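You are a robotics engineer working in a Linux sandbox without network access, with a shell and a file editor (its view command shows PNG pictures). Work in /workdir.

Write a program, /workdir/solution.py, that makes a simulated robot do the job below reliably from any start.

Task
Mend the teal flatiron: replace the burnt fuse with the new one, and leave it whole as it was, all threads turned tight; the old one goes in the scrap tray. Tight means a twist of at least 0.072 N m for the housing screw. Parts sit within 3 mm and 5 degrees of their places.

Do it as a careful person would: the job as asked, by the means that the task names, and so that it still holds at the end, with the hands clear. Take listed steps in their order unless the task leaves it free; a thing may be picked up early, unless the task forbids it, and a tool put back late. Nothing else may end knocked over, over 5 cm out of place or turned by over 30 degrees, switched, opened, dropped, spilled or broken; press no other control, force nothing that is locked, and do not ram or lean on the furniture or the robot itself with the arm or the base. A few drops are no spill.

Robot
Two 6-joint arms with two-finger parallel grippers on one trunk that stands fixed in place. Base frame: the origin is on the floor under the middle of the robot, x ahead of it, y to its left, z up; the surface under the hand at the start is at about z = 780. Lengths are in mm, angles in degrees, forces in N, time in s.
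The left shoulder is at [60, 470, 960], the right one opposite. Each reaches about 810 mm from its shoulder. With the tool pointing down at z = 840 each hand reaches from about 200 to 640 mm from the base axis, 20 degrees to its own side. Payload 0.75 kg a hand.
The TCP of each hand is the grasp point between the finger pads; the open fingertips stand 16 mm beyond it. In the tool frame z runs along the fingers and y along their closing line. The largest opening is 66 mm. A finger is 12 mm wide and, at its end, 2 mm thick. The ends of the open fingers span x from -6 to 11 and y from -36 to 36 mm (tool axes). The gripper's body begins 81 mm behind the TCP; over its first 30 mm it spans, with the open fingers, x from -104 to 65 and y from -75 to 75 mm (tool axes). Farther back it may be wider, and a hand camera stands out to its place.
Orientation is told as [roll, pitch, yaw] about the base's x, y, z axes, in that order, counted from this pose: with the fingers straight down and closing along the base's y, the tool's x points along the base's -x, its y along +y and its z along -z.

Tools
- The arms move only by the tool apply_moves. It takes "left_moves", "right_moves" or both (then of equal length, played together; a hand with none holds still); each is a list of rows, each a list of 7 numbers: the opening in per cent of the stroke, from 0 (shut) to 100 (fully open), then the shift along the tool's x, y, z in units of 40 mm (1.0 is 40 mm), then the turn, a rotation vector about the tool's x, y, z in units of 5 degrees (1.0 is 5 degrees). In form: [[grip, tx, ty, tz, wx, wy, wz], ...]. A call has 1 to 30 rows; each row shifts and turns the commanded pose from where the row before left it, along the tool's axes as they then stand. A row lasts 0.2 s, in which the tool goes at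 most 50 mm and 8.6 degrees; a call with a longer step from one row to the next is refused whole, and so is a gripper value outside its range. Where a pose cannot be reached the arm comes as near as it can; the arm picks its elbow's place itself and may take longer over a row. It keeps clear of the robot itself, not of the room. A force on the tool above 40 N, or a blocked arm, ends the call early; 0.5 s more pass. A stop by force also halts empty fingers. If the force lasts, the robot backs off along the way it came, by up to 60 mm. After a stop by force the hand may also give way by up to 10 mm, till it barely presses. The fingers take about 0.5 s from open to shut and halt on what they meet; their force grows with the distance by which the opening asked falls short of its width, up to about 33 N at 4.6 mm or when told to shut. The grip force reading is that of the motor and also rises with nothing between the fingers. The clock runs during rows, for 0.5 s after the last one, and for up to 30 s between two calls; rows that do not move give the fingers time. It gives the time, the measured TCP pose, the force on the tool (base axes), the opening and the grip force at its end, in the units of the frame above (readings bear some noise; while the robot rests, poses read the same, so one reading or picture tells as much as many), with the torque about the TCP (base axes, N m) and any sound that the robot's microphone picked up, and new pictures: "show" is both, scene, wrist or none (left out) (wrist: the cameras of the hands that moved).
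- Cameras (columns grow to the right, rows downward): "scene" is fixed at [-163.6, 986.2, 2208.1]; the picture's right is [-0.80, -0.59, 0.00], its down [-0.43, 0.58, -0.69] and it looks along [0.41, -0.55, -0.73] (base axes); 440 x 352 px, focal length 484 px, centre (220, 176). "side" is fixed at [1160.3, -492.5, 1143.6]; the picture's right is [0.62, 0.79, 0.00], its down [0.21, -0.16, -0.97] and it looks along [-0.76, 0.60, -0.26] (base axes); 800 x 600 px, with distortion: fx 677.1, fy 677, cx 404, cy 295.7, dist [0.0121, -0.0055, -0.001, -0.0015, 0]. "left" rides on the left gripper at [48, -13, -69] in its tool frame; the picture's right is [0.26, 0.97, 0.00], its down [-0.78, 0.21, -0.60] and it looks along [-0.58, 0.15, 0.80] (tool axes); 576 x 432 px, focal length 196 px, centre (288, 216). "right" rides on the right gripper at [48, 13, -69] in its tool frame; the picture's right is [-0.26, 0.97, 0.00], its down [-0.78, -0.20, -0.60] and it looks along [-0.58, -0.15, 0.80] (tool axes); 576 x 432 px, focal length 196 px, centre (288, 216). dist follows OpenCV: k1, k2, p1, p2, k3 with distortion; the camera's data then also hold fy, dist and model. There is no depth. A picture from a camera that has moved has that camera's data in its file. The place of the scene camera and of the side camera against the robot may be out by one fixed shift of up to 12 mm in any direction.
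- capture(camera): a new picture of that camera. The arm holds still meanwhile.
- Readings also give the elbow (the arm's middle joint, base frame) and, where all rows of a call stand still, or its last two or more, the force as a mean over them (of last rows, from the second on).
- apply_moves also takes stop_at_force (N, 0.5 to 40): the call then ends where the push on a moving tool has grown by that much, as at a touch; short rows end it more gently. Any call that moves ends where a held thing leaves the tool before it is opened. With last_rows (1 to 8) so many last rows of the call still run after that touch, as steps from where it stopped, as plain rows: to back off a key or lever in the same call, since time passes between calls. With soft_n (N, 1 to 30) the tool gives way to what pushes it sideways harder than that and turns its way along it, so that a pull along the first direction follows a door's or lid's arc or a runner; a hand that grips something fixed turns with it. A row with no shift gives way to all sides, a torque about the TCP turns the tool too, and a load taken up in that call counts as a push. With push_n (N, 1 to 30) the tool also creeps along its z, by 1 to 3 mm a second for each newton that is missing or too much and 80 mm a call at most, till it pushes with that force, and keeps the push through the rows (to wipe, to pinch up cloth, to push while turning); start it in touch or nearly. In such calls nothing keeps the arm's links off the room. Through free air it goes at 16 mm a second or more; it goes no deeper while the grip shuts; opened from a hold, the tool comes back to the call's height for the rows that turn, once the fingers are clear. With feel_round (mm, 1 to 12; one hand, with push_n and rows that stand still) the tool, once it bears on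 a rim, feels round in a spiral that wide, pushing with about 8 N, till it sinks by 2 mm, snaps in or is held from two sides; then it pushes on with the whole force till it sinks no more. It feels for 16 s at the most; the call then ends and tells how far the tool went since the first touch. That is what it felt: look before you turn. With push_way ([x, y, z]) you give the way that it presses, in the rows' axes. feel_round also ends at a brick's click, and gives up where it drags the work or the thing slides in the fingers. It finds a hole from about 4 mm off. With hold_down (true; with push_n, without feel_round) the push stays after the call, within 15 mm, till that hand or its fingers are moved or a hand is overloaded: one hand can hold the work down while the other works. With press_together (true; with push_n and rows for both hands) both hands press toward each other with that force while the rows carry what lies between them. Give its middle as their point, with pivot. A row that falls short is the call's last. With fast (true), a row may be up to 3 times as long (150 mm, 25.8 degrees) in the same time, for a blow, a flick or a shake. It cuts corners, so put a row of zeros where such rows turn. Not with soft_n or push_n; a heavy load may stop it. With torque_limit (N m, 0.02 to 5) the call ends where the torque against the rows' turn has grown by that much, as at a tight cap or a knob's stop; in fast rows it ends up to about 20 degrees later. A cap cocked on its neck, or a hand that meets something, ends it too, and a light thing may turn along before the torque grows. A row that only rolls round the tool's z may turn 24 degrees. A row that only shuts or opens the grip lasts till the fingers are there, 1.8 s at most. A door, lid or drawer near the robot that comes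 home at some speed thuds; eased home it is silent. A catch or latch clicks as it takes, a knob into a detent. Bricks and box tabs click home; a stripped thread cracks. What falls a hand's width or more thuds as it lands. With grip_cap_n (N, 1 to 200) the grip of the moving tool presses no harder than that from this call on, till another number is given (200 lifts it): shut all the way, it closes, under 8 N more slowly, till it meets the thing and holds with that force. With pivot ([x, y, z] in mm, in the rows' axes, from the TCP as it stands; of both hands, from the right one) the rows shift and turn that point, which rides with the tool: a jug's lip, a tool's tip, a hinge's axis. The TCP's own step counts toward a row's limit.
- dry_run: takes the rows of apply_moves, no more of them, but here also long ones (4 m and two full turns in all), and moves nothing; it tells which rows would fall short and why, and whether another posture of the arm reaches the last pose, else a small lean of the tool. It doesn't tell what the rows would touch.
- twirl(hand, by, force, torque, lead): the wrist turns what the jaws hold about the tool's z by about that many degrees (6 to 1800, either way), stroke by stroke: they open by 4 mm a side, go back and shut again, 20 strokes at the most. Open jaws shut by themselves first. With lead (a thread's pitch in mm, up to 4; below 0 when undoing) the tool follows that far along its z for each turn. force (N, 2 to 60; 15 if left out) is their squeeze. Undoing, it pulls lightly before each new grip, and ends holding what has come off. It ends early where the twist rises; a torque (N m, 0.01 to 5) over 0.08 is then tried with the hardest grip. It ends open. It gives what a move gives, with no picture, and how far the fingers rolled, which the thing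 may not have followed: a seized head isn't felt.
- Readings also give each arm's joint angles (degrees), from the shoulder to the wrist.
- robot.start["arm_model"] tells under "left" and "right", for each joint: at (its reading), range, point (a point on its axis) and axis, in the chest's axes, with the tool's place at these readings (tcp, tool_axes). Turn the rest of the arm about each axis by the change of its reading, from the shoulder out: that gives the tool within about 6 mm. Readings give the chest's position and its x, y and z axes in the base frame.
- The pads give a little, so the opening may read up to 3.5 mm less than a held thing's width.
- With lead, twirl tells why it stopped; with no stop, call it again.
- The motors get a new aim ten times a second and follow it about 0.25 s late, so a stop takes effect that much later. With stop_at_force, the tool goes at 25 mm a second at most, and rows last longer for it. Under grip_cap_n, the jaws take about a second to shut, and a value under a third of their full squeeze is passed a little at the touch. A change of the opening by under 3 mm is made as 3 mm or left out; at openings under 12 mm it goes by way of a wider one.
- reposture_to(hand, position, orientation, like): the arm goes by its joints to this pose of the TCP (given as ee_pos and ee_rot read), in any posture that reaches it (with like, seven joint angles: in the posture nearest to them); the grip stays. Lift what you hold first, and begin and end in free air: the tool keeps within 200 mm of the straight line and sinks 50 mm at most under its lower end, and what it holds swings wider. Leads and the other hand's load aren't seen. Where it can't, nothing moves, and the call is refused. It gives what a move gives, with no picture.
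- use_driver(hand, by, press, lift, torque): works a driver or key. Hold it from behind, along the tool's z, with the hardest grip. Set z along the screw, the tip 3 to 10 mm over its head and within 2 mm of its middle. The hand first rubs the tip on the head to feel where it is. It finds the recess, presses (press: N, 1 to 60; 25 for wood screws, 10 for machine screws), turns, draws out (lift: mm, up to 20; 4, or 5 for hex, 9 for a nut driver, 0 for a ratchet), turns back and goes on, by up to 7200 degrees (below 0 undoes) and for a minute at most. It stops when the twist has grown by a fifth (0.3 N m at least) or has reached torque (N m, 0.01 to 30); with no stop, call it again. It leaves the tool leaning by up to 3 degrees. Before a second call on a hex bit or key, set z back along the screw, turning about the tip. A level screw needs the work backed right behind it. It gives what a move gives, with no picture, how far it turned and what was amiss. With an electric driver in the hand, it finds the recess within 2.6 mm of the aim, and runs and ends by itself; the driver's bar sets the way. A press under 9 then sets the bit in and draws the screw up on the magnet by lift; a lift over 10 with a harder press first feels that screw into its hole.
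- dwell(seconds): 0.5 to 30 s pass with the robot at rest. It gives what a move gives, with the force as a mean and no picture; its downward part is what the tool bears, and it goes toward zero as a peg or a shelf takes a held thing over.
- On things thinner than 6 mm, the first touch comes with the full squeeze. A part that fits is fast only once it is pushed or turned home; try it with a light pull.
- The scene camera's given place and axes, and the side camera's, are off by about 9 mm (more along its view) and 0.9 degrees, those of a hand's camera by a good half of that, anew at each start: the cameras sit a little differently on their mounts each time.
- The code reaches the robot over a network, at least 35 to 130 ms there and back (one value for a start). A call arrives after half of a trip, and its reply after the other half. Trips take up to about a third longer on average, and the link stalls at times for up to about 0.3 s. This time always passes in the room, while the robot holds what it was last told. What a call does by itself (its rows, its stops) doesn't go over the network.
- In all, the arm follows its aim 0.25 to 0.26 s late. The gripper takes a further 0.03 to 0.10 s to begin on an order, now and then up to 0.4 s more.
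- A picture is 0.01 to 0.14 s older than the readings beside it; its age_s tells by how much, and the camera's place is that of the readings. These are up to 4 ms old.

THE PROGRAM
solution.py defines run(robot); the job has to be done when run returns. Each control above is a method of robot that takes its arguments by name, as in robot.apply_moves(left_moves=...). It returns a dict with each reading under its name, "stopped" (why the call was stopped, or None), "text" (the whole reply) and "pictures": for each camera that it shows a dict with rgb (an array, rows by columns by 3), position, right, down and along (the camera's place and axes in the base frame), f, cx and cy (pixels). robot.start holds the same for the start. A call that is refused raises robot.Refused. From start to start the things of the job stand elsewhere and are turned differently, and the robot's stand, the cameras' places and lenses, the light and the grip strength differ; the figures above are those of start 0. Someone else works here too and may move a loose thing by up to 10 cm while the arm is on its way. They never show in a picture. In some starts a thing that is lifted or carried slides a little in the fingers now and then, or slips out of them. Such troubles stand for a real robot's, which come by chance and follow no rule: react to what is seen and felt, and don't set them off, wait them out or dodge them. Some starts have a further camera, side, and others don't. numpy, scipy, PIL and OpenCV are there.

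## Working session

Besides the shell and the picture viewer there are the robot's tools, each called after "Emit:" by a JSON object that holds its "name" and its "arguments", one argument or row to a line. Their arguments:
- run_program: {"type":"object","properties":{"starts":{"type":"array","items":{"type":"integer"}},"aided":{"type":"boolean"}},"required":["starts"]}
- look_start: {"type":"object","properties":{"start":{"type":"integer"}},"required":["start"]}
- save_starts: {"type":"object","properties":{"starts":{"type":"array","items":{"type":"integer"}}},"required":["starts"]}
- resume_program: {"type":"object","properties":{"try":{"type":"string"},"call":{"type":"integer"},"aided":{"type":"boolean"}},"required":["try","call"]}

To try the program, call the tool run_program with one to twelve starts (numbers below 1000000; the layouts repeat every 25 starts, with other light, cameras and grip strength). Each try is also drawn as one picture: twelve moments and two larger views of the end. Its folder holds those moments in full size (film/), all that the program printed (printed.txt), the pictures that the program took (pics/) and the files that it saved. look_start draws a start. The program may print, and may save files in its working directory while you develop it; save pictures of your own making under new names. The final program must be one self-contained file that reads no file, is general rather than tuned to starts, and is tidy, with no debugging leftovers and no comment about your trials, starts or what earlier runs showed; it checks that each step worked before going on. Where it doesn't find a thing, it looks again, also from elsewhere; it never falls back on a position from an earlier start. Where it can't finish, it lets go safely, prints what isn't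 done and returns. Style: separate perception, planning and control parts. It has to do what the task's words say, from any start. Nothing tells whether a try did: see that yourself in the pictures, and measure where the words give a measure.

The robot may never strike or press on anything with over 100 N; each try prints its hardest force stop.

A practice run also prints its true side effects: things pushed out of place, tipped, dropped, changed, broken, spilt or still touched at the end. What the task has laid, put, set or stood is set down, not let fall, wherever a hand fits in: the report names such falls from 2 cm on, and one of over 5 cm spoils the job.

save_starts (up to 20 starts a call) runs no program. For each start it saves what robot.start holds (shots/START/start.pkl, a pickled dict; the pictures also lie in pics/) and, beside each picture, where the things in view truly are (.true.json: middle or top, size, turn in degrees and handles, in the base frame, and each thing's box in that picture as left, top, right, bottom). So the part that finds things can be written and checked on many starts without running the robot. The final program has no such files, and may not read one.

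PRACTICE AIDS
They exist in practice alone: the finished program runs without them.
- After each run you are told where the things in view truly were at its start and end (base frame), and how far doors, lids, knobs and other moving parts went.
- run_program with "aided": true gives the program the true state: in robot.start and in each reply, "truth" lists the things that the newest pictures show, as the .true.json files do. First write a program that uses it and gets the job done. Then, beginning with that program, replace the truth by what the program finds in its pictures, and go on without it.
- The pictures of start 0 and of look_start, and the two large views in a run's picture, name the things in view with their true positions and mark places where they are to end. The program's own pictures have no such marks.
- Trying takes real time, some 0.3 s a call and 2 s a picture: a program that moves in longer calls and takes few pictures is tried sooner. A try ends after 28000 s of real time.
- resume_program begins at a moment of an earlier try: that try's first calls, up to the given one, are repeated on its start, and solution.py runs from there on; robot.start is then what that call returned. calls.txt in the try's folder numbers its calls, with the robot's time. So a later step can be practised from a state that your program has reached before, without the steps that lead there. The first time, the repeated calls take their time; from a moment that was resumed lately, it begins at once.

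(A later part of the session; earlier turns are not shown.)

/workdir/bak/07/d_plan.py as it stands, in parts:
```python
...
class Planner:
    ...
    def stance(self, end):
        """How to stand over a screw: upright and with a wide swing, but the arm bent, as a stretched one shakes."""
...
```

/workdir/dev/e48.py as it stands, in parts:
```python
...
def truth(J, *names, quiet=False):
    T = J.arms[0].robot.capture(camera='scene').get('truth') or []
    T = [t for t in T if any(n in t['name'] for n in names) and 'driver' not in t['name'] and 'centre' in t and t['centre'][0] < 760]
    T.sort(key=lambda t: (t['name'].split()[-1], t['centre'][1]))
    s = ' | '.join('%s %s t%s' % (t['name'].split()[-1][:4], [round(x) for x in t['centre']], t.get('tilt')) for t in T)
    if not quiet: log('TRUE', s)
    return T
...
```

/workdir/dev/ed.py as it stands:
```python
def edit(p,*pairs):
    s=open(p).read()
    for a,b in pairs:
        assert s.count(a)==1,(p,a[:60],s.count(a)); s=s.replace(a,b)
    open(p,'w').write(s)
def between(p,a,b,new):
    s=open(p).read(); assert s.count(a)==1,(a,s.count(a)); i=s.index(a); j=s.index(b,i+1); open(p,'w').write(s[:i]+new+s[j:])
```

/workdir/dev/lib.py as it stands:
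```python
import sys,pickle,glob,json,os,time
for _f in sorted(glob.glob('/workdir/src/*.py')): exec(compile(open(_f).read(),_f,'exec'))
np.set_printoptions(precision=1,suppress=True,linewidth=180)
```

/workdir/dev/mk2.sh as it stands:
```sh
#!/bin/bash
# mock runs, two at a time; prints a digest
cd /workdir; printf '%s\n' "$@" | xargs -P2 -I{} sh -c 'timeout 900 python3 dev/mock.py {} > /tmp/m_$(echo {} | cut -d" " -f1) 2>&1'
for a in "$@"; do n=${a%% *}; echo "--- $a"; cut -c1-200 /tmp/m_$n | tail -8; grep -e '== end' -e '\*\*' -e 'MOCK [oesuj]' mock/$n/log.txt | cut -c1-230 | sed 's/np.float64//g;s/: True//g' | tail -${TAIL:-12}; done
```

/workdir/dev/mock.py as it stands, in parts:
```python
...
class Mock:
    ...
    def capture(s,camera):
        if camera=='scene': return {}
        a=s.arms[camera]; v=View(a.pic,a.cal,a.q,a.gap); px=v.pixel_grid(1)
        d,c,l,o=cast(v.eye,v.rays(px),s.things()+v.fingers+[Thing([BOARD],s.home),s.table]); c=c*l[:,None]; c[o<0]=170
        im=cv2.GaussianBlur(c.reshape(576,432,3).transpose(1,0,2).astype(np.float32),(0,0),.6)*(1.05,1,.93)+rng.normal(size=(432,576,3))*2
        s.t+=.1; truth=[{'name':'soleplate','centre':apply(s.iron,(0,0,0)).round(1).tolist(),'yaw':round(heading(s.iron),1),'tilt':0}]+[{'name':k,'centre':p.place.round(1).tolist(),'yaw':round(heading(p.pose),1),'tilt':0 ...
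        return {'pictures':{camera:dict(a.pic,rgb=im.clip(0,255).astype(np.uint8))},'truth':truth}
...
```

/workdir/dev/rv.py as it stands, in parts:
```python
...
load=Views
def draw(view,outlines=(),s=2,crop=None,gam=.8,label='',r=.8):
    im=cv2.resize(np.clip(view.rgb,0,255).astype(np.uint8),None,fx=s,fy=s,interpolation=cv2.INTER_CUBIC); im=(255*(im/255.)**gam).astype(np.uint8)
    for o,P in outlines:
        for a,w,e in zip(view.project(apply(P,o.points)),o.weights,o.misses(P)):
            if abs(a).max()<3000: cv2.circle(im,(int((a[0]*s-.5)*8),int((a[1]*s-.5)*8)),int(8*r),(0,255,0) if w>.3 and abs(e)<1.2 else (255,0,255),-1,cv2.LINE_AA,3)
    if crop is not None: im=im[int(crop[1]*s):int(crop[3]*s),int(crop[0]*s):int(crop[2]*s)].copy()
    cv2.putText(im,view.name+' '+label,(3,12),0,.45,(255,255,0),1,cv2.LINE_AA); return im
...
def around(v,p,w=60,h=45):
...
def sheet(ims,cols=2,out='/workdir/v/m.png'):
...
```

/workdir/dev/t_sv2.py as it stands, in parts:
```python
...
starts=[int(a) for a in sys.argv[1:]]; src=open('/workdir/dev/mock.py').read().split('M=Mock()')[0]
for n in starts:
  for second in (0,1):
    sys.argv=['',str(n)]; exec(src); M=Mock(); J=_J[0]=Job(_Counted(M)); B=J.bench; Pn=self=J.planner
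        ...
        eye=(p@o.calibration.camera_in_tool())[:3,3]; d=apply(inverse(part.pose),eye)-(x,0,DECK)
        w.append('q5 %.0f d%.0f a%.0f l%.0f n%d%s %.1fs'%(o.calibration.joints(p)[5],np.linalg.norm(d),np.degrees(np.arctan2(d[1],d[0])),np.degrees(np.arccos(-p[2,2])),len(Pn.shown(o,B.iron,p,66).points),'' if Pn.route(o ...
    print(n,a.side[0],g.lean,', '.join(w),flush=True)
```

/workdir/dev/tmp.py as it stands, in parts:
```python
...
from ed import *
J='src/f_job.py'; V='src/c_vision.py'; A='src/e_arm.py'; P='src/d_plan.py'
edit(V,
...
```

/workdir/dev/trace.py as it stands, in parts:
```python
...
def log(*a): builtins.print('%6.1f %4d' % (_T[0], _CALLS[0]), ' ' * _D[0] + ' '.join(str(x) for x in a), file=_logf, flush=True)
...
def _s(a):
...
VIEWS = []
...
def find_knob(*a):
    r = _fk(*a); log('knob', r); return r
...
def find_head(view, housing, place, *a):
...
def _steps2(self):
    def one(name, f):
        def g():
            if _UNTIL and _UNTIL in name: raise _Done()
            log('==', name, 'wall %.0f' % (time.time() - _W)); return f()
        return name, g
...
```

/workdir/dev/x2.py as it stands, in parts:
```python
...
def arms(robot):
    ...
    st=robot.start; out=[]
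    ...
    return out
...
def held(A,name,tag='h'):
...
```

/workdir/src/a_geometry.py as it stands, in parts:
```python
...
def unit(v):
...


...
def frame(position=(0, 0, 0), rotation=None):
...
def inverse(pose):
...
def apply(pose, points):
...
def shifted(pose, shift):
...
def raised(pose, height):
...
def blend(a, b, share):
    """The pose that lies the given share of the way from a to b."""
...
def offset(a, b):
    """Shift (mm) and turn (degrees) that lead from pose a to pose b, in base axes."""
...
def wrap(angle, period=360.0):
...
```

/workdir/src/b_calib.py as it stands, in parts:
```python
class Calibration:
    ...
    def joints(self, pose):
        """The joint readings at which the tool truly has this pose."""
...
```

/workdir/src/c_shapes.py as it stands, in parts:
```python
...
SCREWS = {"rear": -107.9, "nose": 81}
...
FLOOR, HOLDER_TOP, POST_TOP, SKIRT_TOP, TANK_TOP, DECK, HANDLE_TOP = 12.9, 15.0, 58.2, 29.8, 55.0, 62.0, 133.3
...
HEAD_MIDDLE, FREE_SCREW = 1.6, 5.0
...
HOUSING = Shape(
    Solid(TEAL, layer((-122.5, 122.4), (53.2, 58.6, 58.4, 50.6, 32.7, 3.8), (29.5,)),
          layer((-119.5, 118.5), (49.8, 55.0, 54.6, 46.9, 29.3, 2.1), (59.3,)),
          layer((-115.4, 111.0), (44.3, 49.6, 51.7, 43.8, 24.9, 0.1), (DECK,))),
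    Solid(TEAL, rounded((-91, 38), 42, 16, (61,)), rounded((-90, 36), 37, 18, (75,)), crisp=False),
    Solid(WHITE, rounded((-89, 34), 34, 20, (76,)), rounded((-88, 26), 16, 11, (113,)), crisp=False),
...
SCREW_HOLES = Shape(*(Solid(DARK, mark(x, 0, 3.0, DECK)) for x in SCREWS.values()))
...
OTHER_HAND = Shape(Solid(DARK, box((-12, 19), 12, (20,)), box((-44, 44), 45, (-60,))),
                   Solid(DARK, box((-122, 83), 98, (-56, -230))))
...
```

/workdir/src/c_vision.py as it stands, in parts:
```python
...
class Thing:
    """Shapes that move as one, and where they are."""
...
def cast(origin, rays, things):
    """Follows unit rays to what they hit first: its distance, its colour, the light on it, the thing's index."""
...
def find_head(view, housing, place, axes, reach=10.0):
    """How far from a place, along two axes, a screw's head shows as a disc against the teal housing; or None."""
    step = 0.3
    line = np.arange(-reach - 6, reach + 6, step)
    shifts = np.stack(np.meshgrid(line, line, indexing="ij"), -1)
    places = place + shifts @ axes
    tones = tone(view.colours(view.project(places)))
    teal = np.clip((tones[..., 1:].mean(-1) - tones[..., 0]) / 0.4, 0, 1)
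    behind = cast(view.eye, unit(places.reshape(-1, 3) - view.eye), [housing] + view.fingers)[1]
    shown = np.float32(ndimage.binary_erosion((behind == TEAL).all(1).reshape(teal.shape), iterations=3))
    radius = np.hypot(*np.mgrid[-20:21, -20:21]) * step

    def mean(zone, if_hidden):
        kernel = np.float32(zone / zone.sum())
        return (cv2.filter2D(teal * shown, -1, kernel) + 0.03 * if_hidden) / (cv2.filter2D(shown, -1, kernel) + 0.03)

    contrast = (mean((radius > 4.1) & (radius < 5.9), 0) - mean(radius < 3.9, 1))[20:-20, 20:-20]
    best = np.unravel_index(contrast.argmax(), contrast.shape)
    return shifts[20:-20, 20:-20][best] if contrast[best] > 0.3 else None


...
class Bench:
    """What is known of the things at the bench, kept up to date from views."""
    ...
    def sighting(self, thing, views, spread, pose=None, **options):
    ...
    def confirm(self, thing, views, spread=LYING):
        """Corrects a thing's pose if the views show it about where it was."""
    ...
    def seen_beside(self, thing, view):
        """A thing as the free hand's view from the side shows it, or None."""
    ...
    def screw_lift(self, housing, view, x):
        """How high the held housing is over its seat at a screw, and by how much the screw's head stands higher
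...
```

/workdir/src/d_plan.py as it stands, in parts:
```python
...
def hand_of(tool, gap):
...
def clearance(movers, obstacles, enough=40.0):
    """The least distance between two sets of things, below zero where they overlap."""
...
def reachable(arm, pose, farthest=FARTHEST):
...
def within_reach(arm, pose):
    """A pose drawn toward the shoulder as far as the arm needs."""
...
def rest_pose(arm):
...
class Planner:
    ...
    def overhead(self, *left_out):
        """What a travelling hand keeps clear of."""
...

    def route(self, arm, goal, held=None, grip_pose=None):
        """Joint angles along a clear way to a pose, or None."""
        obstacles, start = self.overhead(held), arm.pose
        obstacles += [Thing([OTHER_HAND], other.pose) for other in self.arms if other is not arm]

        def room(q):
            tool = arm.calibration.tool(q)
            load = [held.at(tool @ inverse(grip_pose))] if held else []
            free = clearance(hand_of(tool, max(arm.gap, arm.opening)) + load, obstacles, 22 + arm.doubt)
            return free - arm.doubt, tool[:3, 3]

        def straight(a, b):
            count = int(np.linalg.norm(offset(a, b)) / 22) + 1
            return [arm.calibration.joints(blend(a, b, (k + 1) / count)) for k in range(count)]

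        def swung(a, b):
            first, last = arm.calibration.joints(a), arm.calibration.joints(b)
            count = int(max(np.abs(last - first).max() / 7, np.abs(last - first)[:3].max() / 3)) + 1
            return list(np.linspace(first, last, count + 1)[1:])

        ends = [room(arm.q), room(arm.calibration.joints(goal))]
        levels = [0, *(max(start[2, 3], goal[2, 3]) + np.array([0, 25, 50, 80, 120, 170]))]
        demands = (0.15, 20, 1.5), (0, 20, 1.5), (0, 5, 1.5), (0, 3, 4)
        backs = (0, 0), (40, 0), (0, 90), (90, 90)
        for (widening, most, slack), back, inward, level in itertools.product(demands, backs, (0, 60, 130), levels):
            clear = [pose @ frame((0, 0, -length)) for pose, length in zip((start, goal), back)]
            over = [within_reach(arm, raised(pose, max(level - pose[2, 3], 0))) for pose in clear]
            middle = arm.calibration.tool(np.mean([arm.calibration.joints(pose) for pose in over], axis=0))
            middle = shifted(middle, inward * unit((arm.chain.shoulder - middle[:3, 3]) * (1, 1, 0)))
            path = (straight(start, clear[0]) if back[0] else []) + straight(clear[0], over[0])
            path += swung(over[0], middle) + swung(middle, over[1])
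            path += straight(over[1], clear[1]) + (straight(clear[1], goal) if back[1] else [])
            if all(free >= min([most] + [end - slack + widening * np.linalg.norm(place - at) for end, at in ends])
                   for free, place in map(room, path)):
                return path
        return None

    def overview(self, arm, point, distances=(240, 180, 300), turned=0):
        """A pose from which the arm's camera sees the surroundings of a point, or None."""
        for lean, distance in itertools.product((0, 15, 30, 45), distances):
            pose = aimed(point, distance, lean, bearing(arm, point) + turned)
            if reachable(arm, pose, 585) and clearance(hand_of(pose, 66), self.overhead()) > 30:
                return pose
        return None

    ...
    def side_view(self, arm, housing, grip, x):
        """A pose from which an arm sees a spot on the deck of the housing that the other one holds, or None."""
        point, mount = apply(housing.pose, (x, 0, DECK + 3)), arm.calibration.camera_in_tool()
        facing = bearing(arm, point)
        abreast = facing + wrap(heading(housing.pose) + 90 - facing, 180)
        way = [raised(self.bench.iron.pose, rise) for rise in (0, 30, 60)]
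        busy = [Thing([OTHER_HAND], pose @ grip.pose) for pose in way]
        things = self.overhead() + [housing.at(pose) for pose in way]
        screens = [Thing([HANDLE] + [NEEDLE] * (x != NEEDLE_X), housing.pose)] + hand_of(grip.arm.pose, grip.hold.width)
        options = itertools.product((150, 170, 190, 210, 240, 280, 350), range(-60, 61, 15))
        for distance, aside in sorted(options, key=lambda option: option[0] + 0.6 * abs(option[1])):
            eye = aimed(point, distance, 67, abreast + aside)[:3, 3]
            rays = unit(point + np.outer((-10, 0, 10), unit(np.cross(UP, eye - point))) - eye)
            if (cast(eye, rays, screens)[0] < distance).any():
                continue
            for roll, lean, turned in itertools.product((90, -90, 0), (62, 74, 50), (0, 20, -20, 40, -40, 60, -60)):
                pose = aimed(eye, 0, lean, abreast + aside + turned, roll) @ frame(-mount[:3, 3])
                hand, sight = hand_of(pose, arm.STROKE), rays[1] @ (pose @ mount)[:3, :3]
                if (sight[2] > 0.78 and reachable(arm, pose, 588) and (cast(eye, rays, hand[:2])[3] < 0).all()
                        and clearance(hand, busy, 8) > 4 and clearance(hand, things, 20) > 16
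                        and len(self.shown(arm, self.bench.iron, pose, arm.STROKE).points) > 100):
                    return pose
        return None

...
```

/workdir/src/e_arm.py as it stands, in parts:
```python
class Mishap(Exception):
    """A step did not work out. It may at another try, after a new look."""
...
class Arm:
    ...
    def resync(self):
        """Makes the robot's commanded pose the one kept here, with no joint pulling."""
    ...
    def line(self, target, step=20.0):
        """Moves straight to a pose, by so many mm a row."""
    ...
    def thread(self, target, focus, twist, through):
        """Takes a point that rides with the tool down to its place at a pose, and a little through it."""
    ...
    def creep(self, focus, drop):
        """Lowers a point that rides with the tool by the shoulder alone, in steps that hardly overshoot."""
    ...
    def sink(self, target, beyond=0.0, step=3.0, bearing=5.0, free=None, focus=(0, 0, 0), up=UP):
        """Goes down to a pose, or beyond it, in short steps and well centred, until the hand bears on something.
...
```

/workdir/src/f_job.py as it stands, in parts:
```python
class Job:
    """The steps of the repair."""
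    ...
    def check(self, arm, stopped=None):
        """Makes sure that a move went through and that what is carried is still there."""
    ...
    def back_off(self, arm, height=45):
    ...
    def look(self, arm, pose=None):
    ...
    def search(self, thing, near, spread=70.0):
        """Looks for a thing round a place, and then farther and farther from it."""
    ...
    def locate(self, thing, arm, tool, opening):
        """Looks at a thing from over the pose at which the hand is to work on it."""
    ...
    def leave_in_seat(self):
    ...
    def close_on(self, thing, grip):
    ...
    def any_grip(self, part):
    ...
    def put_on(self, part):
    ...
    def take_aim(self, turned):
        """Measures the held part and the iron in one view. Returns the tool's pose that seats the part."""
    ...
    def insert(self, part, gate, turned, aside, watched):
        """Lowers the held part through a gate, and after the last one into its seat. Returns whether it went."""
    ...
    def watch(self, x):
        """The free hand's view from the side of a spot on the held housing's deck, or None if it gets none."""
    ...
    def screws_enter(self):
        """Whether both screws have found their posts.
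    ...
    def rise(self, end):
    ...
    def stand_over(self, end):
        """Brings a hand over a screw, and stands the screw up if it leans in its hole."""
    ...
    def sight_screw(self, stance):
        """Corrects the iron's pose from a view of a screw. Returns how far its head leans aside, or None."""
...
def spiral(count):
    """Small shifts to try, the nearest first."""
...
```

```bash
cd /workdir && python3 - <<'E'
import sys; sys.path.insert(0,'dev')
from ed import *
between('src/f_job.py',"    def sight_screw(self","    def stand_up",'''    def sight_screw(self, stance):
        """Corrects the iron's pose from a view of a screw. Returns how far its head leans aside, or None."""
        view, loose = self.look(stance.arm), self.out[stance.end] > self.THREAD - 1
        known = self.bench.confirm(self.iron, [view], Bench.CLOSE)
        place = apply(self.iron.pose, (SCREWS[stance.end], 0, DECK + HEAD_MIDDLE + self.rise(stance.end)))
        for shapes in [[HOUSING, SCREW_HOLES]] * int(loose and known) + [[HOUSING]]:
            shift = find_head(view, Thing(shapes, self.iron.pose), place, np.eye(3)[:2])
            aside = shift is not None and np.linalg.norm(shift) > 2.5
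            if aside and loose and known:
                return np.r_[shift, 0]
        if shift is not None and not aside:
            self.iron.pose = shifted(self.iron.pose, (*shift, 0))
        elif not known:
            self.back_off(stance.arm, 25)
            raise Mishap("the %s screw is not where it was" % stance.end)
        return None

''')
E
cat > dev/t_ol4.py <<'E'
exec(open('/workdir/dev/rv.py').read())
import re
for d in sorted(glob.glob('/workdir/runs/062_*')):
    V=load(d); L=open(d+'/log.txt').read().splitlines()
    ks=[int(re.search(r'VIEW (\d+)',L[i-1]).group(1)) for i,l in enumerate(L) if ' knob ' in l and 'VIEW' in L[i-1]]; out=[]
    for k in ks[:6]:
        v=V[k]; B=v.bench; H=[t for t in B.loose if t.name=='housing'][0]; h=B.seen_beside(H,v)
        tr={t['name'].split()[-1]:t for t in v.truth}; hz=tr.get('housing',{}).get('centre',[0,0,0])[2]
        out.append('%s/%s'%(h and find_knob(v,h),tr.get('needle',{}).get('centre',[0,0,0])[2]-hz+33 if hz and 'needle' in tr else '?'))
    print(d[-3:],*out)
E
python3 dev/t_ol4.py
```

```text
125 8.0/10.0 13.0/14.0 0.5/2.0 0.5/2.0 1.5/1.0 1.5/0.0
126 11.0/9.0 14.0/14.0 -0.5/-2.0 -8.0/-1.0 0.0/-2.0 -8.0/-2.0
127 7.5/6.0 14.0/12.0 1.0/-2.0 1.5/-2.0 2.5/-1.0 2.5/-2.0
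128 7.5/9.0 16.0/17.0 6.5/12.0 5.5/12.0
129 7.0/10.0 11.5/11.0 6.5/7.0 13.5/14.0 0.5/1.0 0.5/1.0
130 5.5/6.0 13.5/10.0 1.5/0.0 1.0/1.0 1.0/0.0 1.0/1.0
133 0.0/0.0 3.5/2.0 0.5/1.0 0.0/-1.0 1.0/0.0 1.5/1.0
137 15.5/25.0 15.0/26.0 16.0/29.0 15.0/28.0 19.0/34.0 19.5/34.0
142 7.0/6.0 12.0/12.0 1.0/1.0 0.5/0.0 1.0/1.0 0.5/0.0
147 8.0/9.0 16.0/17.0 0.5/0.0 1.0/1.0 0.5/1.0 0.5/0.0
166 8.5/9.0 15.0/15.0 14.0/15.0 14.0/15.0 1.5/3.0 1.0/2.0
173 5.0/6.0 14.5/14.0 3.5/5.0 12.0/14.0 0.0/1.0 0.0/0.0
```

```bash
cd /workdir && cat > dev/t_ol5.py <<'E'
exec(open('/workdir/dev/rv.py').read())
import re
d='/workdir/runs/062_start126'; V=load(d); L=open(d+'/log.txt').read().splitlines()
ks=[int(re.search(r'VIEW (\d+)',L[i-1]).group(1)) for i,l in enumerate(L) if ' knob ' in l and 'VIEW' in L[i-1]]; ims=[]
for k in ks[2:6]:
    v=V[k]; B=v.bench; H=[t for t in B.loose if t.name=='housing'][0]; S=B.sighting(H,[v],B.BESIDE,reaches=(6,4,3,2,2))
    ims.append(draw(v,[(S.outlines[0],S.pose)],s=2,crop=around(v,apply(H.pose,(0,0,60)),150,80),label='%s'%offset(H.pose,S.pose)))
sheet(ims,2)
E
python3 dev/t_ol5.py
```

```text
(no output)
```

View /workdir/v/m.png

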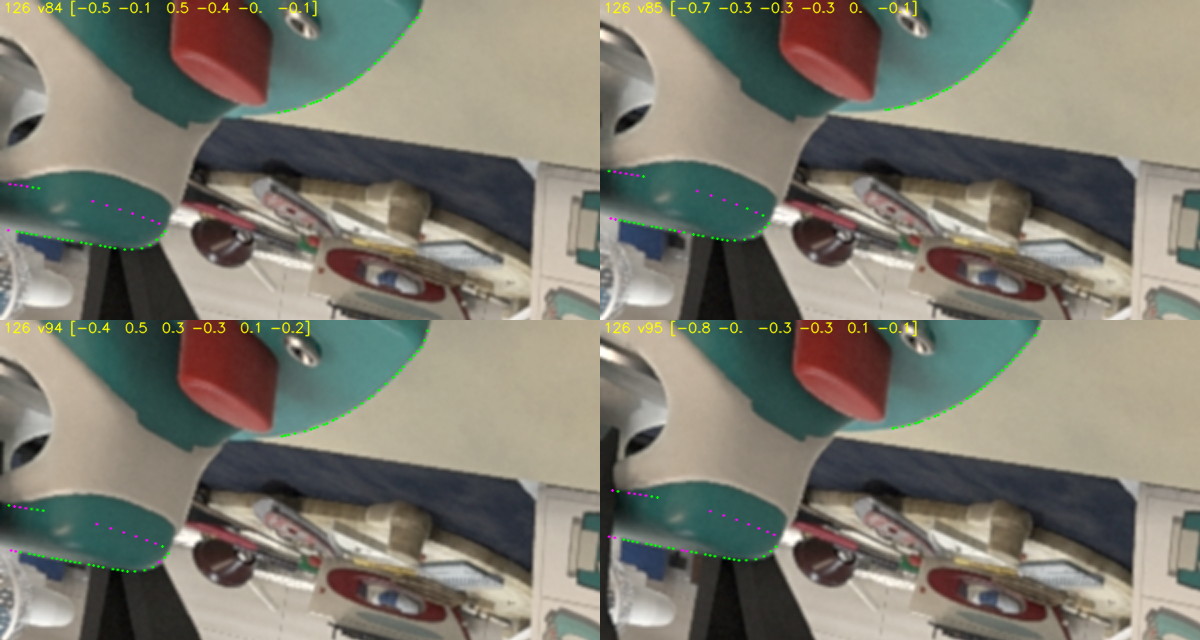

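```bash
cd /workdir && for n in 125 127 135; do grep '==' runs/058_start$n/log.txt | awk '{printf "%s(%s) ", $4 $5 $6 $7, $NF}'; echo; done; grep -h -e GATE -e '== ' runs/062_start125/log.txt | cut -c1-90 | sed -n 6,16p
```

```text
findtheiron,the(0) taketheheelrest(232) freetheneedlewall(532) undothenosescrew(625) undotherearscrew(1052) takethehousingoff(1599) takethetankoff(1743) taketheskirtoff(1816) puttheburntfuse(1871) fitthenewfuse(1929) puttheskirton(1986) putthetankon(2058) putthehousingon(2111) turnthenosescrew(2214) turntherearscrew(2758) pushtheneedlehome(3305) puttheheelrest(3334) endwall3427(3427) 
findtheiron,the(0) taketheheelrest(295) freetheneedlewall(504) undothenosescrew(606) undotherearscrew(989) takethehousingoff(1539) takethetankoff(1639) taketheskirtoff(1696) puttheburntfuse(1759) fitthenewfuse(1814) puttheskirton(1889) putthetankon(2038) putthetankon(2060) putthetankon(2072) putthehousingon(2117) putthehousingon(2138) putthehousingon(2142) turnthenosescrew(2221) turnthenosescrew(2748) turntherearscrew(2945) pushtheneedlehome(3418) puttheheelrest(3441) endwall3498(3498) 
findtheiron,the(0) taketheheelrest(275) freetheneedlewall(419) undothenosescrew(507) undotherearscrew(929) takethehousingoff(1424) takethetankoff(1511) taketheskirtoff(1569) puttheburntfuse(1636) fitthenewfuse(1708) puttheskirton(1791) puttheskirton(1818) putthetankon(1923) putthehousingon(1984) turnthenosescrew(2080) turnthenosescrew(2761) turntherearscrew(3168) turntherearscrew(3607) pushtheneedlehome(3812) puttheheelrest(3846) endwall3970(3970) 
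 896.1  403 == cycle wall 1300
1064.0  553 GATE aside 0.0 [-1.83,False] ('855/0 855/0', True) -> ('855/0 855/0', True) Tr
1148.8  637 GATE aside 1.3 [-2.52,False] ('857/33 856/32', False) -> ('859/48 860/47', Fal
1222.5  710 GATE aside 1.3 [-1.06,False] ('857/48 859/45', False) -> ('859/49 858/52', Fal
1318.4  804 GATE aside 0.0 [-2.15,False] ('856/49 857/51', False) -> ('858/51 858/49', Fal
1395.9  881 GATE aside 1.3 [-1.65,False] ('857/51 858/47', False) -> ('863/53 863/48', Fal
1488.3  971 GATE aside 0.0 [-0.16,False] ('858/56 859/45', False) -> ('858/60 857/43', Fal
1535.3 1019 GATE aside 0.0 [-1.34,False] ('857/63 858/44', False) -> ('863/63 863/49', Fal
1593.0 1076 GATE aside 0.0 [-2.28,False] ('857/62 857/46', False) -> ('863/63 863/49', Fal
1678.7 1132 == cycle wall 2590
2025.1 1405 == cycle wall 2936
```

```bash
cd /workdir && cat > dev/e49.py <<'E'

# experiment: full job; after the housing is on, cycles of forced screw-gate attempts (watched) and cures
_LIMIT = 5500; _CYCLES_UNTIL = 3500
def truth(J, *names, quiet=False):
    T = J.arms[0].robot.capture(camera='scene').get('truth') or []
    T = [t for t in T if any(n in t['name'] for n in names) and 'driver' not in t['name'] and 'centre' in t and t['centre'][0] < 760]
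    T.sort(key=lambda t: (t['name'].split()[-1], t['centre'][1]))
    s = ' | '.join('%s %s t%s' % (t['name'].split()[-1][:4], [round(x) for x in t['centre']], t.get('tilt')) for t in T)
    if not quiet: log('TRUE', s)
    return T
def _at(J, T, x):
    at = apply(J.iron.pose, (x, 0, DECK)); T = [t for t in T if 'screw' in t['name'] and 'driver' not in t['name'] and 'centre' in t and np.linalg.norm(np.array(t['centre'])[:2] - at[:2]) < 30 and t['centre'][2] > 845]
    return (round(T[0]['centre'][2]), T[0].get('tilt') or 0) if T else None
def screw_truth(J, end): return _at(J, truth(J, 'screw'), SCREWS[end])
_su = Job.stand_up
def _su2(self, stance, leaning):
    t0 = screw_truth(self, stance.end)
    try: _su(self, stance, leaning)
    finally: log('CURE', stance.end, 'leaning', leaning[:2], 'tilt', t0, '->', screw_truth(self, stance.end))
Job.stand_up = _su2
def _dir(r):
    a = _RNG.uniform(0, 6.283); return r * np.array([np.cos(a), np.sin(a), 0])
_BLIND = [False]; _SEENT = {}; _sl = Bench.screw_lift
def _sl2(self, housing, view, x):
    r = _sl(self, housing, view, x); T = VIEWS[-1]['truth']; J = _J[0]; hz = [t['centre'][2] - 874 for t in T if 'housing' in t['name'] and 'centre' in t]
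    _SEENT[x] = _at(J, T, x); believed = apply(inverse(J.iron.pose) @ housing.pose, (x, 0, DECK))[2] - DECK
    log('WATCH v%d x %.0f' % (view.n, x), 'believed %.1f' % believed, 'seen', _s(r), 'true h', hz, 'screw', _SEENT[x])
    return (r[0], 0) if r and _BLIND[0] else r
Bench.screw_lift = _sl2
def relift(J, housing):
    grip = J.any_grip(housing); arm = grip.arm; J.close_on(J.iron, grip); start = arm.pose
    housing.pose = J.iron.pose; J.iron.shapes = [s for s in J.iron.shapes if s not in housing.shapes]; J.bench.loose.append(housing); J.held, J.grip, J.side_views = housing, grip, {}
    arm.rise(start, 10); J.check(arm, arm.line(raised(start, 18), 3)); return arm
def cycle(J, mode):
    housing = J.parts['housing']; eye = np.eye(4); gate = housing.gates[1]
    if housing in J.bench.loose: return J.put_on(housing)
    if time.time() - _W > _CYCLES_UNTIL: return
    T = [screw_truth(J, e) for e in SCREWS]
    if any(t is None or t[1] > 20 for t in T): return log('NOCYCLE', T)
    log('== cycle', mode, 'wall %.0f' % (time.time() - _W)); arm = relift(J, housing); down = False
    while time.time() - _W < _CYCLES_UNTIL + 100:
        d = _dir(_RNG.choice([1.5, 2.0] if mode == 'cure' else [0.7, 1.3, 1.8])); c = _CALLS[0]
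        tool = shifted(J.take_aim(eye), d); focus = apply(inverse(J.grip.pose), gate.point)
        J.check(arm, arm.thread(raised(tool, gate.height), focus, 0.25, gate.through))
        _BLIND[0] = True
        try:
            J.screws_enter(); first = dict(_SEENT)
            if mode != 'watch':
                arm.creep(focus, 1.0)
                for x in list(SCREWS.values())[::-1]:
                    v = J.watch(x); v and J.bench.screw_lift(housing, v, x)
        finally: _BLIND[0] = False
        missed = any(t and (t[0] > 856 and t[1] > 5 or t[1] > 14) for t in _SEENT.values())
        if mode == 'cure' and missed: log('GATE', d[:2], list(first.values()), list(_SEENT.values()), 'DOWN calls', _CALLS[0] - c); down = True; break
        arm.resync(); arm.rise(tool, gate.height + 2); J.check(arm, arm.line(raised(tool, gate.height + 9), 4))
        T = truth(J, 'screw', 'teal housing'); after = [_at(J, T, x) for x in SCREWS.values()]
        log('GATE', d[:2], list(first.values()), list(_SEENT.values()), 'after', after, 'calls', _CALLS[0] - c)
        if any(t and t[1] > 20 for t in after): break
    if down: arm.sink(shifted(tool, -d), beyond=4.0, bearing=6, focus=focus)
    elif not any(J.insert(housing, gate, eye, aside * gate.play, k < 4) for k, aside in enumerate(spiral(6))): log('** cycle not seated')
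    tool = arm.pose; J.leave_in_seat(); J.locate(J.iron, arm, tool, 46); log('SEATED', [screw_truth(J, e) for e in SCREWS])
_st49 = Job.steps
def _st49b(self):
    global _RNG
    _RNG = np.random.default_rng(self.n); J = self; S = _st49(self); mode = _MODES.get(self.n, 'cure')
    def cure(end):
        t = screw_truth(J, end) if time.time() - _W < _CYCLES_UNTIL + 700 else None
        if t and (t[0] > 855 or t[1] > 20) and t[1] < 70 and J.tried.get(end) != J.round:
            J.tried[end] = J.round
            for _ in range(2):
                try: J.back_off(J.stand_over(end).arm, 25); break
                except Mishap: pass
            log('RESULT', end, t, '->', screw_truth(J, end))
    def one(): J.round += 1; cycle(J, mode)
    J.tried, J.round = {}, 0
    cures = [('n', lambda: cure('nose')), ('r', lambda: cure('rear'))]
    return S[:13] + [('s', lambda: log('SEATED', [screw_truth(J, e) for e in SCREWS]))] + cures + ([('c', one)] + cures) * 6 + S[13:]
Job.steps = _st49b
_MODES = {175: 'watch', 177: 'deep', 180: 'watch', 183: 'cure', 185: 'cure', 187: 'deep', 191: 'cure', 192: 'watch', 197: 'cure', 198: 'watch', 176: 'cure', 178: 'deep'}
E
sed 's/_CYCLES_UNTIL = 3500/_CYCLES_UNTIL = 330/' dev/e49.py > /tmp/e49m.py; time EXTRA=/tmp/e49m.py bash dev/mk2.sh 177 183; grep -e WATCH -e GATE -e knob -e screws_enter -e '== ' mock/177/log.txt | cut -c1-150 | tail -32
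```

```text
--- 177
1408.1 1008   MOCK joint limit [ 95.4  26.6  89.1 -61.9  81.2 204.3]
1408.1 1008   MOCK joint limit [ 95.4  24.7  87.7 -61.5  82.7 201.4]
1408.1 1008   MOCK joint limit [ 95.5  23.1  86.  -61.2  84.3 198.4]
1408.1 1008   MOCK joint limit [ 95.5  21.6  84.  -60.9  85.9 195.4]
1408.1 1008   MOCK joint limit [ 95.6  20.4  81.7 -60.7  87.6 192.3]
1408.1 1008   MOCK joint limit [ 95.6  19.4  79.1 -60.7  89.3 189.2]
1408.1 1008   MOCK joint limit [ 95.7  18.7  76.2 -60.7  91.  186. ]
1408.1 1008   MOCK joint limit [ 95.7  18.2  72.9 -61.   92.8 186. ]
1408.1 1008   MOCK joint limit [ 95.7  18.   69.3 -61.3  94.7 186. ]
1408.1 1008   MOCK joint limit [ 95.8  19.1  67.2 -61.4  95.6 180. ]
1964.4 1333 == end wall 397
1964.4 1333 MOCK end {'heel rest', 'housing', 'tank', 'skirt', 'burnt fuse': False, 'new fuse', 'needle'} {'rear': (-13.0), 'nose': (-12.958186224571882)} needle True old fus
--- 183
 845.5  458    MOCK overlap hand 3.0 load -10.7 at [504.9 112.1 875. ]
 845.5  458    MOCK overlap hand 3.0 load -10.5 at [504.9 112.1 880.3]
1044.5  599    MOCK overlap hand 3.0 load -11.7 at [505.6 110.9 878.2]
2260.8 1430 == end wall 413
2260.8 1430 MOCK end {'heel rest', 'housing', 'tank', 'skirt', 'burnt fuse': False, 'new fuse', 'needle'} {'rear': (-13.0), 'nose': (-12.953988700320961)} needle True old fus
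1210.9  805  <screws_enter False 
1228.1  823  >screws_enter
1228.1  824   WATCH v105 x -108 believed 6.0 seen [5.49,5.00] true h [6.2999999999999545] screw None
1228.1  824  <screws_enter False 
1242.3  839  >screws_enter
1242.3  840   WATCH v107 x -108 believed 6.5 seen [6.16,5.00] true h [6.7000000000000455] screw None
1242.3  840  <screws_enter False 
1257.5  856  >screws_enter
1257.5  857   WATCH v109 x -108 believed 6.3 seen [5.93,5.00] true h [6.600000000000023] screw None
1257.5  857  <screws_enter False 
1284.5  881   knob 2.5
1296.3  893  >screws_enter
1301.1  896   WATCH v113 x -108 believed 6.4 seen [6.12,5.00] true h [6.7000000000000455] screw None
1301.1  896  <screws_enter False 
1316.3  912  >screws_enter
1316.3  913   WATCH v115 x -108 believed 6.4 seen [6.09,5.00] true h [6.7000000000000455] screw None
1316.3  913  <screws_enter False 
1333.5  931  >screws_enter
1333.5  932   WATCH v117 x -108 believed 6.2 seen [5.85,5.00] true h [6.5] screw None
1333.5  932  <screws_enter False 
1346.7  946  >screws_enter
1346.7  947   WATCH v119 x -108 believed 6.3 seen [5.89,5.00] true h [6.600000000000023] screw None
1346.7  947  <screws_enter False 
1362.9  964  >screws_enter
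1362.9  965   WATCH v121 x -108 believed 6.4 seen [5.99,5.00] true h [6.5] screw None
1362.9  965  <screws_enter False 
1388.9  988   knob 2.5
1425.3 1042 == turn the nose screw tight wall 327
1647.2 1154 == turn the rear screw tight wall 358
1871.5 1264 == push the needle home wall 388
1895.8 1279 == put the heel rest on wall 391
1964.4 1333 == end wall 397
real	6m54.394s
user	11m7.246s
sys	1m31.415s
```

```bash
cd /workdir && grep -c 'joint limit' mock/177/log.txt mock/183/log.txt; grep -B4 -m1 'joint limit' mock/177/log.txt | cut -c1-200; grep 'joint limit' mock/177/log.txt | awk '{print $2}' | uniq -c; grep -n -e 'side_view' mock/177/log.txt mock/183/log.txt | cut -c1-170; grep -B6 -m1 'overlap' mock/183/log.txt | cut -c1-170; grep -e '\*\*' mock/177/log.txt mock/183/log.txt | cut -c1-150 | head; grep WATCH mock/183/log.txt | head -3 | cut -c1-150
```

```text
mock/177/log.txt:137
mock/183/log.txt:0
1053.1  655   <creep drop 7.2 now z 841.5 [337.3 -51.7 948.6]  F[ 0.6 -0.2  0.3] tz 0.000 gap 29.5 
1053.1  655  <thread [337.3 -51.7 948.6] e[ 0.1 -0.7 -4.5  0.9  0.5 -0.1] F[ 0.6 -0.2  0.3] tz 0.000 gap 29.5 focus e[-0.7  0.9 -3.4  0.9  0.5 -0.1] 
1054.1  656  <sink [0.01,False] [337.8 -52.5 944.2] e[ 0.6 -1.5  0.   1.   0.6 -0.1] F[-0.2  0.4 -0. ] tz 0.000 gap 29.5 
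1054.1  656   <side_view [219.3 -23.5 917. ] y88.1 t62.0 
1060.7  658   MOCK joint limit [101.2  19.   64.5 -61.5 101.  186. ]
     12 658
      4 659
      1 660
     17 674
      1 675
     17 771
      1 772
     17 786
      1 787
     17 879
      1 880
     17 894
      1 895
     17 986
      1 987
     12 1008
mock/177/log.txt:642:1054.1  656   <side_view [219.3 -23.5 917. ] y88.1 t62.0 
mock/177/log.txt:675:1081.5  673   <side_view [ 250.7 -186.2  874.2] y88.2 t62.0 
mock/183/log.txt:721:1157.7  702   <side_view [339.5 183.4 939. ] y128.1 t62.0 
mock/183/log.txt:736:1190.3  725   <side_view [399.2 -23.7 877.4] y88.1 t62.0 
 838.0  451    <settle [490.4 103.3 857.4] e[ 0.1  0.1 -0.5  0.   0.  -0.2] F[ 0.1  0.4 -0.6] tz 0.000 gap 42.0 
 842.1  455    <sink [-1.02,False] [490.1 103.4 838.8] e[-0.2  0.3 -1.   0.3  0.3 -0. ] F[ 0.1 -0.5  0.4] tz 0.000 gap 42.0 
 842.1  455    <settle [490.1 103.4 838.8] e[-0.2  0.3 -1.   0.3  0.3 -0. ] F[ 0.1 -0.5  0.4] tz 0.000 gap 42.0 
 842.1  456     MOCK grasp skirt [-0.3  0.3 -1.1]
 843.3  456    <grip [0,3] [490.1 103.4 838.8]  F[-0.3 -0.2 -1.1] tz 0.000 gap 27.3 
 843.3  456   >draw_out skirt grip(left lean 0 w 27.3 hd -0)
 845.5  458    MOCK overlap hand 3.0 load -10.7 at [504.9 112.1 875. ]
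1203.1  729   WATCH v97 x -108 believed 6.2 seen [6.51,5.00] true h [6.2999999999999545] screw None
1219.3  747   WATCH v99 x -108 believed 6.6 seen [6.73,5.00] true h [6.5] screw None
1234.5  764   WATCH v101 x -108 believed 5.7 seen [6.04,5.00] true h [5.7999999999999545] screw None
```

```bash
cd /workdir && python3 - <<'E'
import sys; sys.path.insert(0,'dev')
from ed import *
edit('src/d_plan.py',
("""            if all(free >= min([most] + [end - slack + widening * np.linalg.norm(place - at) for end, at in ends])
                   for free, place in map(room, path)):
                return path
""","""            if np.abs(np.diff([arm.q] + path, axis=0))[:, 5].max() < 120 and all(
                    free >= min([most] + [end - slack + widening * np.linalg.norm(place - at) for end, at in ends])
                    for free, place in map(room, path)):
                return path
"""),
("""                if (sight[2] > 0.78 and reachable(arm, pose, 588) and (cast(eye, rays, hand[:2])[3] < 0).all()
""","""                if (sight[2] > 0.78 and reachable(arm, pose, 588) and abs(arm.calibration.joints(pose)[5]) < 163
                        and (cast(eye, rays, hand[:2])[3] < 0).all()
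"""))
edit('dev/t_sv2.py',("'' if Pn.route(o,p) is not None else 'NOROUTE'","RT(o,p)"),("        o.q","        o.q") if 0 else ("for n in starts:","""def RT(o,p):
    r=Pn.route(o,p)
    return 'NOROUTE' if r is None else ' len%d mx%.0f'%(len(r),np.abs(np.array(r)[:,5]).max())
for n in starts:"""),("    print(n,a.side[0]","    t1=time.time(); w.append('home'+RT(o,rest_pose(o))+' %.0fs'%(time.time()-t1)); print(n,a.side[0]"),("for second in (0,1):","for second in (0,1)[:1+(n in (1,2,10))]:"))
E
(python3 dev/t_sv2.py 0 1 2 3 4 5 8 > /tmp/a & python3 dev/t_sv2.py 10 12 16 17 22 23 > /tmp/b; wait); cat /tmp/a /tmp/b
```

```text
0 l 20 q5 -162 d191 a90 l62 n240 len43 mx162 6.2s, q5 -136 d151 a90 l62 n111 len18 mx162 0.2s, q5 -156 d191 a105 l62 n189 len15 mx156 0.6s, q5 -135 d151 a90 l62 n107 len15 mx156 0.2s, home len37 mx137 1s
1 l 20 q5 -152 d211 a90 l62 n250 len49 mx174 3.2s, q5 -127 d151 a90 l62 n109 len24 mx152 0.2s, q5 -152 d191 a90 l62 n182 len24 mx152 0.6s, q5 -127 d151 a90 l62 n111 len24 mx152 0.4s, home len46 mx177 0s
1 r 0 q5 142 d151 a90 l62 n139 len45 mx167 1.8s, q5 162 d191 a90 l62 n202 len25 mx162 0.7s, q5 129 d151 a90 l62 n103 len31 mx163 0.8s, q5 162 d191 a90 l62 n184 len30 mx162 1.2s, homeNOROUTE 5s
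2 l 14 q5 -149 d191 a90 l62 n238NOROUTE 20.3s, q5 -125 d151 a90 l62 n108 len16 mx149 0.1s, q5 -149 d171 a90 l62 n180 len19 mx149 0.5s, q5 -125 d151 a90 l62 n110 len19 mx149 0.2s, home len58 mx174 2s
2 r 0 q5 140 d151 a90 l62 n138 len48 mx164 4.2s, q5 160 d191 a90 l62 n192 len25 mx160 0.7s, q5 115 d151 a75 l62 n103 len43 mx162 3.0s, q5 159 d191 a90 l62 n185 len43 mx162 3.6s, homeNOROUTE 5s
3 l 8 q5 -160 d241 a90 l74 n167 len44 mx160 9.8s, q5 -142 d151 a90 l62 n110 len25 mx160 0.5s, q5 -154 d191 a105 l74 n151 len15 mx154 0.6s, q5 -142 d151 a90 l62 n108 len15 mx154 0.2s, home len37 mx143 1s
4 l 8 q5 -158 d191 a90 l62 n247NOROUTE 11.6s, q5 -133 d151 a90 l62 n109 len25 mx158 0.3s, q5 -160 d171 a90 l62 n178 len26 mx160 0.6s, q5 -133 d151 a90 l62 n111 len26 mx160 0.3s, home len38 mx135 1s
5 l 0 q5 -158 d241 a105 l74 n221NOROUTE 12.0s, q5 -144 d151 a90 l62 n111 len17 mx157 0.9s, q5 -161 d191 a105 l74 n149 len27 mx161 0.8s, q5 -143 d151 a90 l62 n110 len27 mx161 0.4s, home len53 mx169 2s
8 l 8 q5 160 d241 a90 l62 n190 len56 mx174 5.3s, q5 -154 d151 a90 l62 n108 len53 mx160 2.1s, q5 -148 d241 a120 l74 n124 len15 mx154 0.6s, q5 -153 d151 a90 l62 n107 len15 mx153 0.1s, home len37 mx153 1s
10 l 0 q5 -156 d191 a90 l62 n243NOROUTE 15.0s, q5 -131 d151 a90 l62 n109 len24 mx156 0.3s, q5 -158 d171 a90 l62 n176 len26 mx158 0.6s, q5 -131 d151 a90 l62 n107 len26 mx158 0.3s, home len57 mx175 2s
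10 r 8 q5 118 d151 a60 l62 n133 len26 mx118 0.4s, q5 158 d171 a105 l62 n251 len57 mx173 2.7s, q5 122 d151 a90 l62 n101 len38 mx158 1.3s, q5 158 d171 a105 l62 n213 len32 mx158 2.8s, homeNOROUTE 7s
12 l 0 q5 -158 d241 a105 l74 n215 len45 mx158 10.8s, q5 -146 d151 a90 l62 n108 len17 mx158 1.1s, q5 -162 d211 a105 l74 n150 len26 mx162 0.9s, q5 -146 d151 a90 l62 n108 len26 mx162 0.4s, home len53 mx180 2s
16 l 0 q5 -162 d211 a90 l74 n224NOROUTE 8.3s, q5 -139 d151 a90 l62 n110 len26 mx162 0.2s, q5 -160 d191 a90 l74 n129 len25 mx160 1.0s, q5 -139 d151 a90 l62 n108 len25 mx160 0.5s, home len52 mx172 1s
17 l 0 q5 -160 d241 a105 l74 n219 len43 mx160 1.5s, q5 -150 d151 a90 l62 n113 len17 mx159 0.5s, q5 -163 d241 a105 l74 n146 len17 mx163 0.5s, q5 -149 d151 a90 l62 n108 len17 mx163 0.1s, home len49 mx175 1s
22 l 0 q5 148 d281 a105 l62 n185 len49 mx166 4.6s, q5 -162 d151 a90 l62 n109 len52 mx162 2.2s, q5 144 d281 a105 l62 n140 len60 mx168 1.3s, q5 -162 d151 a90 l62 n108 len51 mx162 1.9s, home len41 mx161 1s
23 l 0 q5 -161 d211 a90 l74 n228NOROUTE 8.6s, q5 -137 d151 a90 l62 n108 len26 mx161 0.4s, q5 -159 d191 a90 l74 n133 len25 mx159 0.7s, q5 -137 d151 a90 l62 n108 len25 mx159 0.3s, home len57 mx178 2s
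```

```bash
cd /workdir && python3 - <<'E'
import sys; sys.path.insert(0,'dev')
from ed import *
between('src/d_plan.py',"    def route(self","    def overview(self",'''    def route(self, arm, goal, held=None, grip_pose=None):
        """Joint angles along a clear way to a pose, or None."""
        obstacles, start, calibration = self.overhead(held), arm.pose, arm.calibration
        obstacles += [Thing([OTHER_HAND], other.pose) for other in self.arms if other is not arm]

        def room(q):
            tool = calibration.tool(q)
            load = [held.at(tool @ inverse(grip_pose))] if held else []
            free = clearance(hand_of(tool, max(arm.gap, arm.opening)) + load, obstacles, 22 + arm.doubt)
            return free - arm.doubt, tool[:3, 3]

        def joints(pose, like):
            q = calibration.joints(pose)
            q[5] = np.clip(like[5] + wrap(q[5] - like[5]), arm.chain.low[5] + 3, arm.chain.high[5] - 3)
            return q

        def way_up(pose, back, level):
            clear, path = pose @ frame((0, 0, -back)), [calibration.joints(pose)]
            for a, b in ((pose, clear), (clear, within_reach(arm, raised(clear, max(level - clear[2, 3], 0))))):
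                count = int(np.linalg.norm(offset(a, b)) / 22 + 0.99)
                path += [joints(blend(a, b, (k + 1) / count), path[0]) for k in range(count)]
            return path

        def swung(first, last):
            count = int(max(np.abs(last - first).max() / 7, np.abs(last - first)[:3].max() / 3)) + 1
            return list(np.linspace(first, last, count + 1)[1:])

        ends = [room(arm.q), room(calibration.joints(goal))]
        levels = [0, *(max(start[2, 3], goal[2, 3]) + np.array([0, 25, 50, 80, 120, 170]))]
        demands = (0.15, 20, 1.5), (0, 20, 1.5), (0, 5, 1.5), (0, 3, 4)
        backs = (0, 0), (40, 0), (0, 90), (90, 90)
        for (widening, most, slack), back, inward, level in itertools.product(demands, backs, (0, 60, 130), levels):
            up, down = way_up(start, back[0], level), way_up(goal, back[1], level)[::-1]
            mean = (up[-1] + down[0]) / 2
            middle = calibration.tool(mean)
            middle = joints(shifted(middle, inward * unit((arm.chain.shoulder - middle[:3, 3]) * (1, 1, 0))), mean)
            path = up + swung(up[-1], middle) + swung(middle, down[0]) + down
            if all(free >= min([most] + [end - slack + widening * np.linalg.norm(place - at) for end, at in ends])
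                   for free, place in map(room, path)):
                return path
        return None

''')
edit('src/d_plan.py',("[5]) < 163","[5]) < 168"))
E
(python3 dev/t_sv2.py 0 1 2 3 4 5 8 > /tmp/a & python3 dev/t_sv2.py 10 12 16 17 22 23 > /tmp/b; wait); cat /tmp/a /tmp/b | sed 's/ l62//g;s/ n[0-9]*//g'; python3 -c "
import pickle;s=pickle.load(open('shots/0/start.pkl','rb'));print(s['arm_model']['left']['range'])"
```

```text
0 l 20 q5 -162 d191 a90 len61 mx172 6.2s, q5 -136 d151 a90 len18 mx162 0.2s, q5 -164 d191 a90 len27 mx164 0.8s, q5 -135 d151 a90 len27 mx164 0.3s, home len48 mx172 1s
1 l 20 q5 -152 d211 a90 len62 mx172 8.2s, q5 -127 d151 a90 len24 mx152 0.4s, q5 -152 d191 a90 len24 mx152 0.9s, q5 -127 d151 a90 len24 mx152 0.4s, home len48 mx172 1s
1 r 0 q5 142 d151 a90 len46 mx167 6.1s, q5 162 d191 a90 len25 mx162 0.6s, q5 129 d151 a90 len31 mx163 1.1s, q5 162 d191 a90 len30 mx162 1.4s, home len63 mx172 1s
2 l 14 q5 -149 d191 a90 len65 mx172 24.3s, q5 -125 d151 a90 len16 mx149 0.3s, q5 -149 d171 a90 len19 mx149 0.5s, q5 -125 d151 a90 len19 mx149 0.2s, home len59 mx172 2s
2 r 0 q5 140 d151 a90 len59 mx172 5.5s, q5 160 d191 a90 len25 mx160 0.6s, q5 115 d151 a75 len43 mx162 2.7s, q5 159 d191 a90 len43 mx162 3.7s, home len65 mx172 1s
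3 l 8 q5 -165 d211 a90 l74 len63 mx172 5.2s, q5 -142 d151 a90 len26 mx165 0.4s, q5 -166 d191 a105 len15 mx166 0.5s, q5 -142 d151 a90 len15 mx166 0.1s, home len37 mx143 1s
4 l 8 q5 -158 d191 a90 len63 mx172 4.6s, q5 -133 d151 a90 len25 mx158 0.3s, q5 -160 d171 a90 len26 mx160 0.5s, q5 -133 d151 a90 len26 mx160 0.3s, home len38 mx135 1s
5 l 0 q5 -166 d211 a105 len65 mx172 13.7s, q5 -144 d151 a90 len25 mx166 0.3s, q5 -161 d191 a105 l74 len27 mx161 0.5s, q5 -143 d151 a90 len27 mx161 0.3s, home len61 mx172 2s
8 l 8 q5 160 d241 a90 len58 mx172 5.3s, q5 -154 d151 a90 len53 mx160 2.6s, q5 -166 d241 a105 l74 len17 mx166 0.7s, q5 -153 d151 a90 len17 mx166 0.2s, home len37 mx153 1s
10 l 0 q5 -156 d191 a90 len65 mx172 26.2s, q5 -131 d151 a90 len24 mx156 0.3s, q5 -158 d171 a90 len26 mx158 0.6s, q5 -131 d151 a90 len26 mx158 0.3s, home len63 mx172 2s
10 r 8 q5 118 d151 a60 len26 mx118 0.4s, q5 158 d171 a105 len59 mx172 2.9s, q5 122 d151 a90 len38 mx158 1.2s, q5 158 d171 a105 len32 mx158 3.2s, home len65 mx172 4s
12 l 0 q5 168 d211 a90 l50 len63 mx171 6.2s, q5 -146 d151 a90 len55 mx168 3.0s, q5 -163 d191 a105 l74 len27 mx163 0.6s, q5 -146 d151 a90 len27 mx163 0.3s, home len55 mx172 2s
16 l 0 q5 -168 d191 a90 len66 mx172 4.9s, q5 -139 d151 a90 len27 mx168 0.4s, q5 -160 d191 a90 l74 len25 mx160 0.7s, q5 -139 d151 a90 len25 mx160 0.4s, home len55 mx172 2s
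17 l 0 q5 -160 d241 a105 l74 len62 mx172 6.0s, q5 -150 d151 a90 len17 mx160 1.0s, q5 -166 d191 a105 l74 len28 mx166 0.6s, q5 -149 d151 a90 len28 mx166 0.4s, home len52 mx172 2s
22 l 0 q5 165 d241 a105 len53 mx172 5.6s, q5 -162 d151 a90 len55 mx165 3.1s, q5 167 d281 a105 len52 mx167 1.0s, q5 -162 d151 a90 len55 mx167 5.4s, home len50 mx172 2s
23 l 0 q5 -165 d191 a90 len61 mx172 34.4s, q5 -137 d151 a90 len27 mx165 0.3s, q5 -159 d191 a90 l74 len25 mx159 0.6s, q5 -137 d151 a90 len25 mx159 0.3s, home len61 mx172 2s
[[-175.0, 175.0], [-104.0, 70.0], [0.0, 0.0], [2.0, 178.0], [-175.0, 175.0], [-105.0, 126.0], [-175.0, 175.0]]
```

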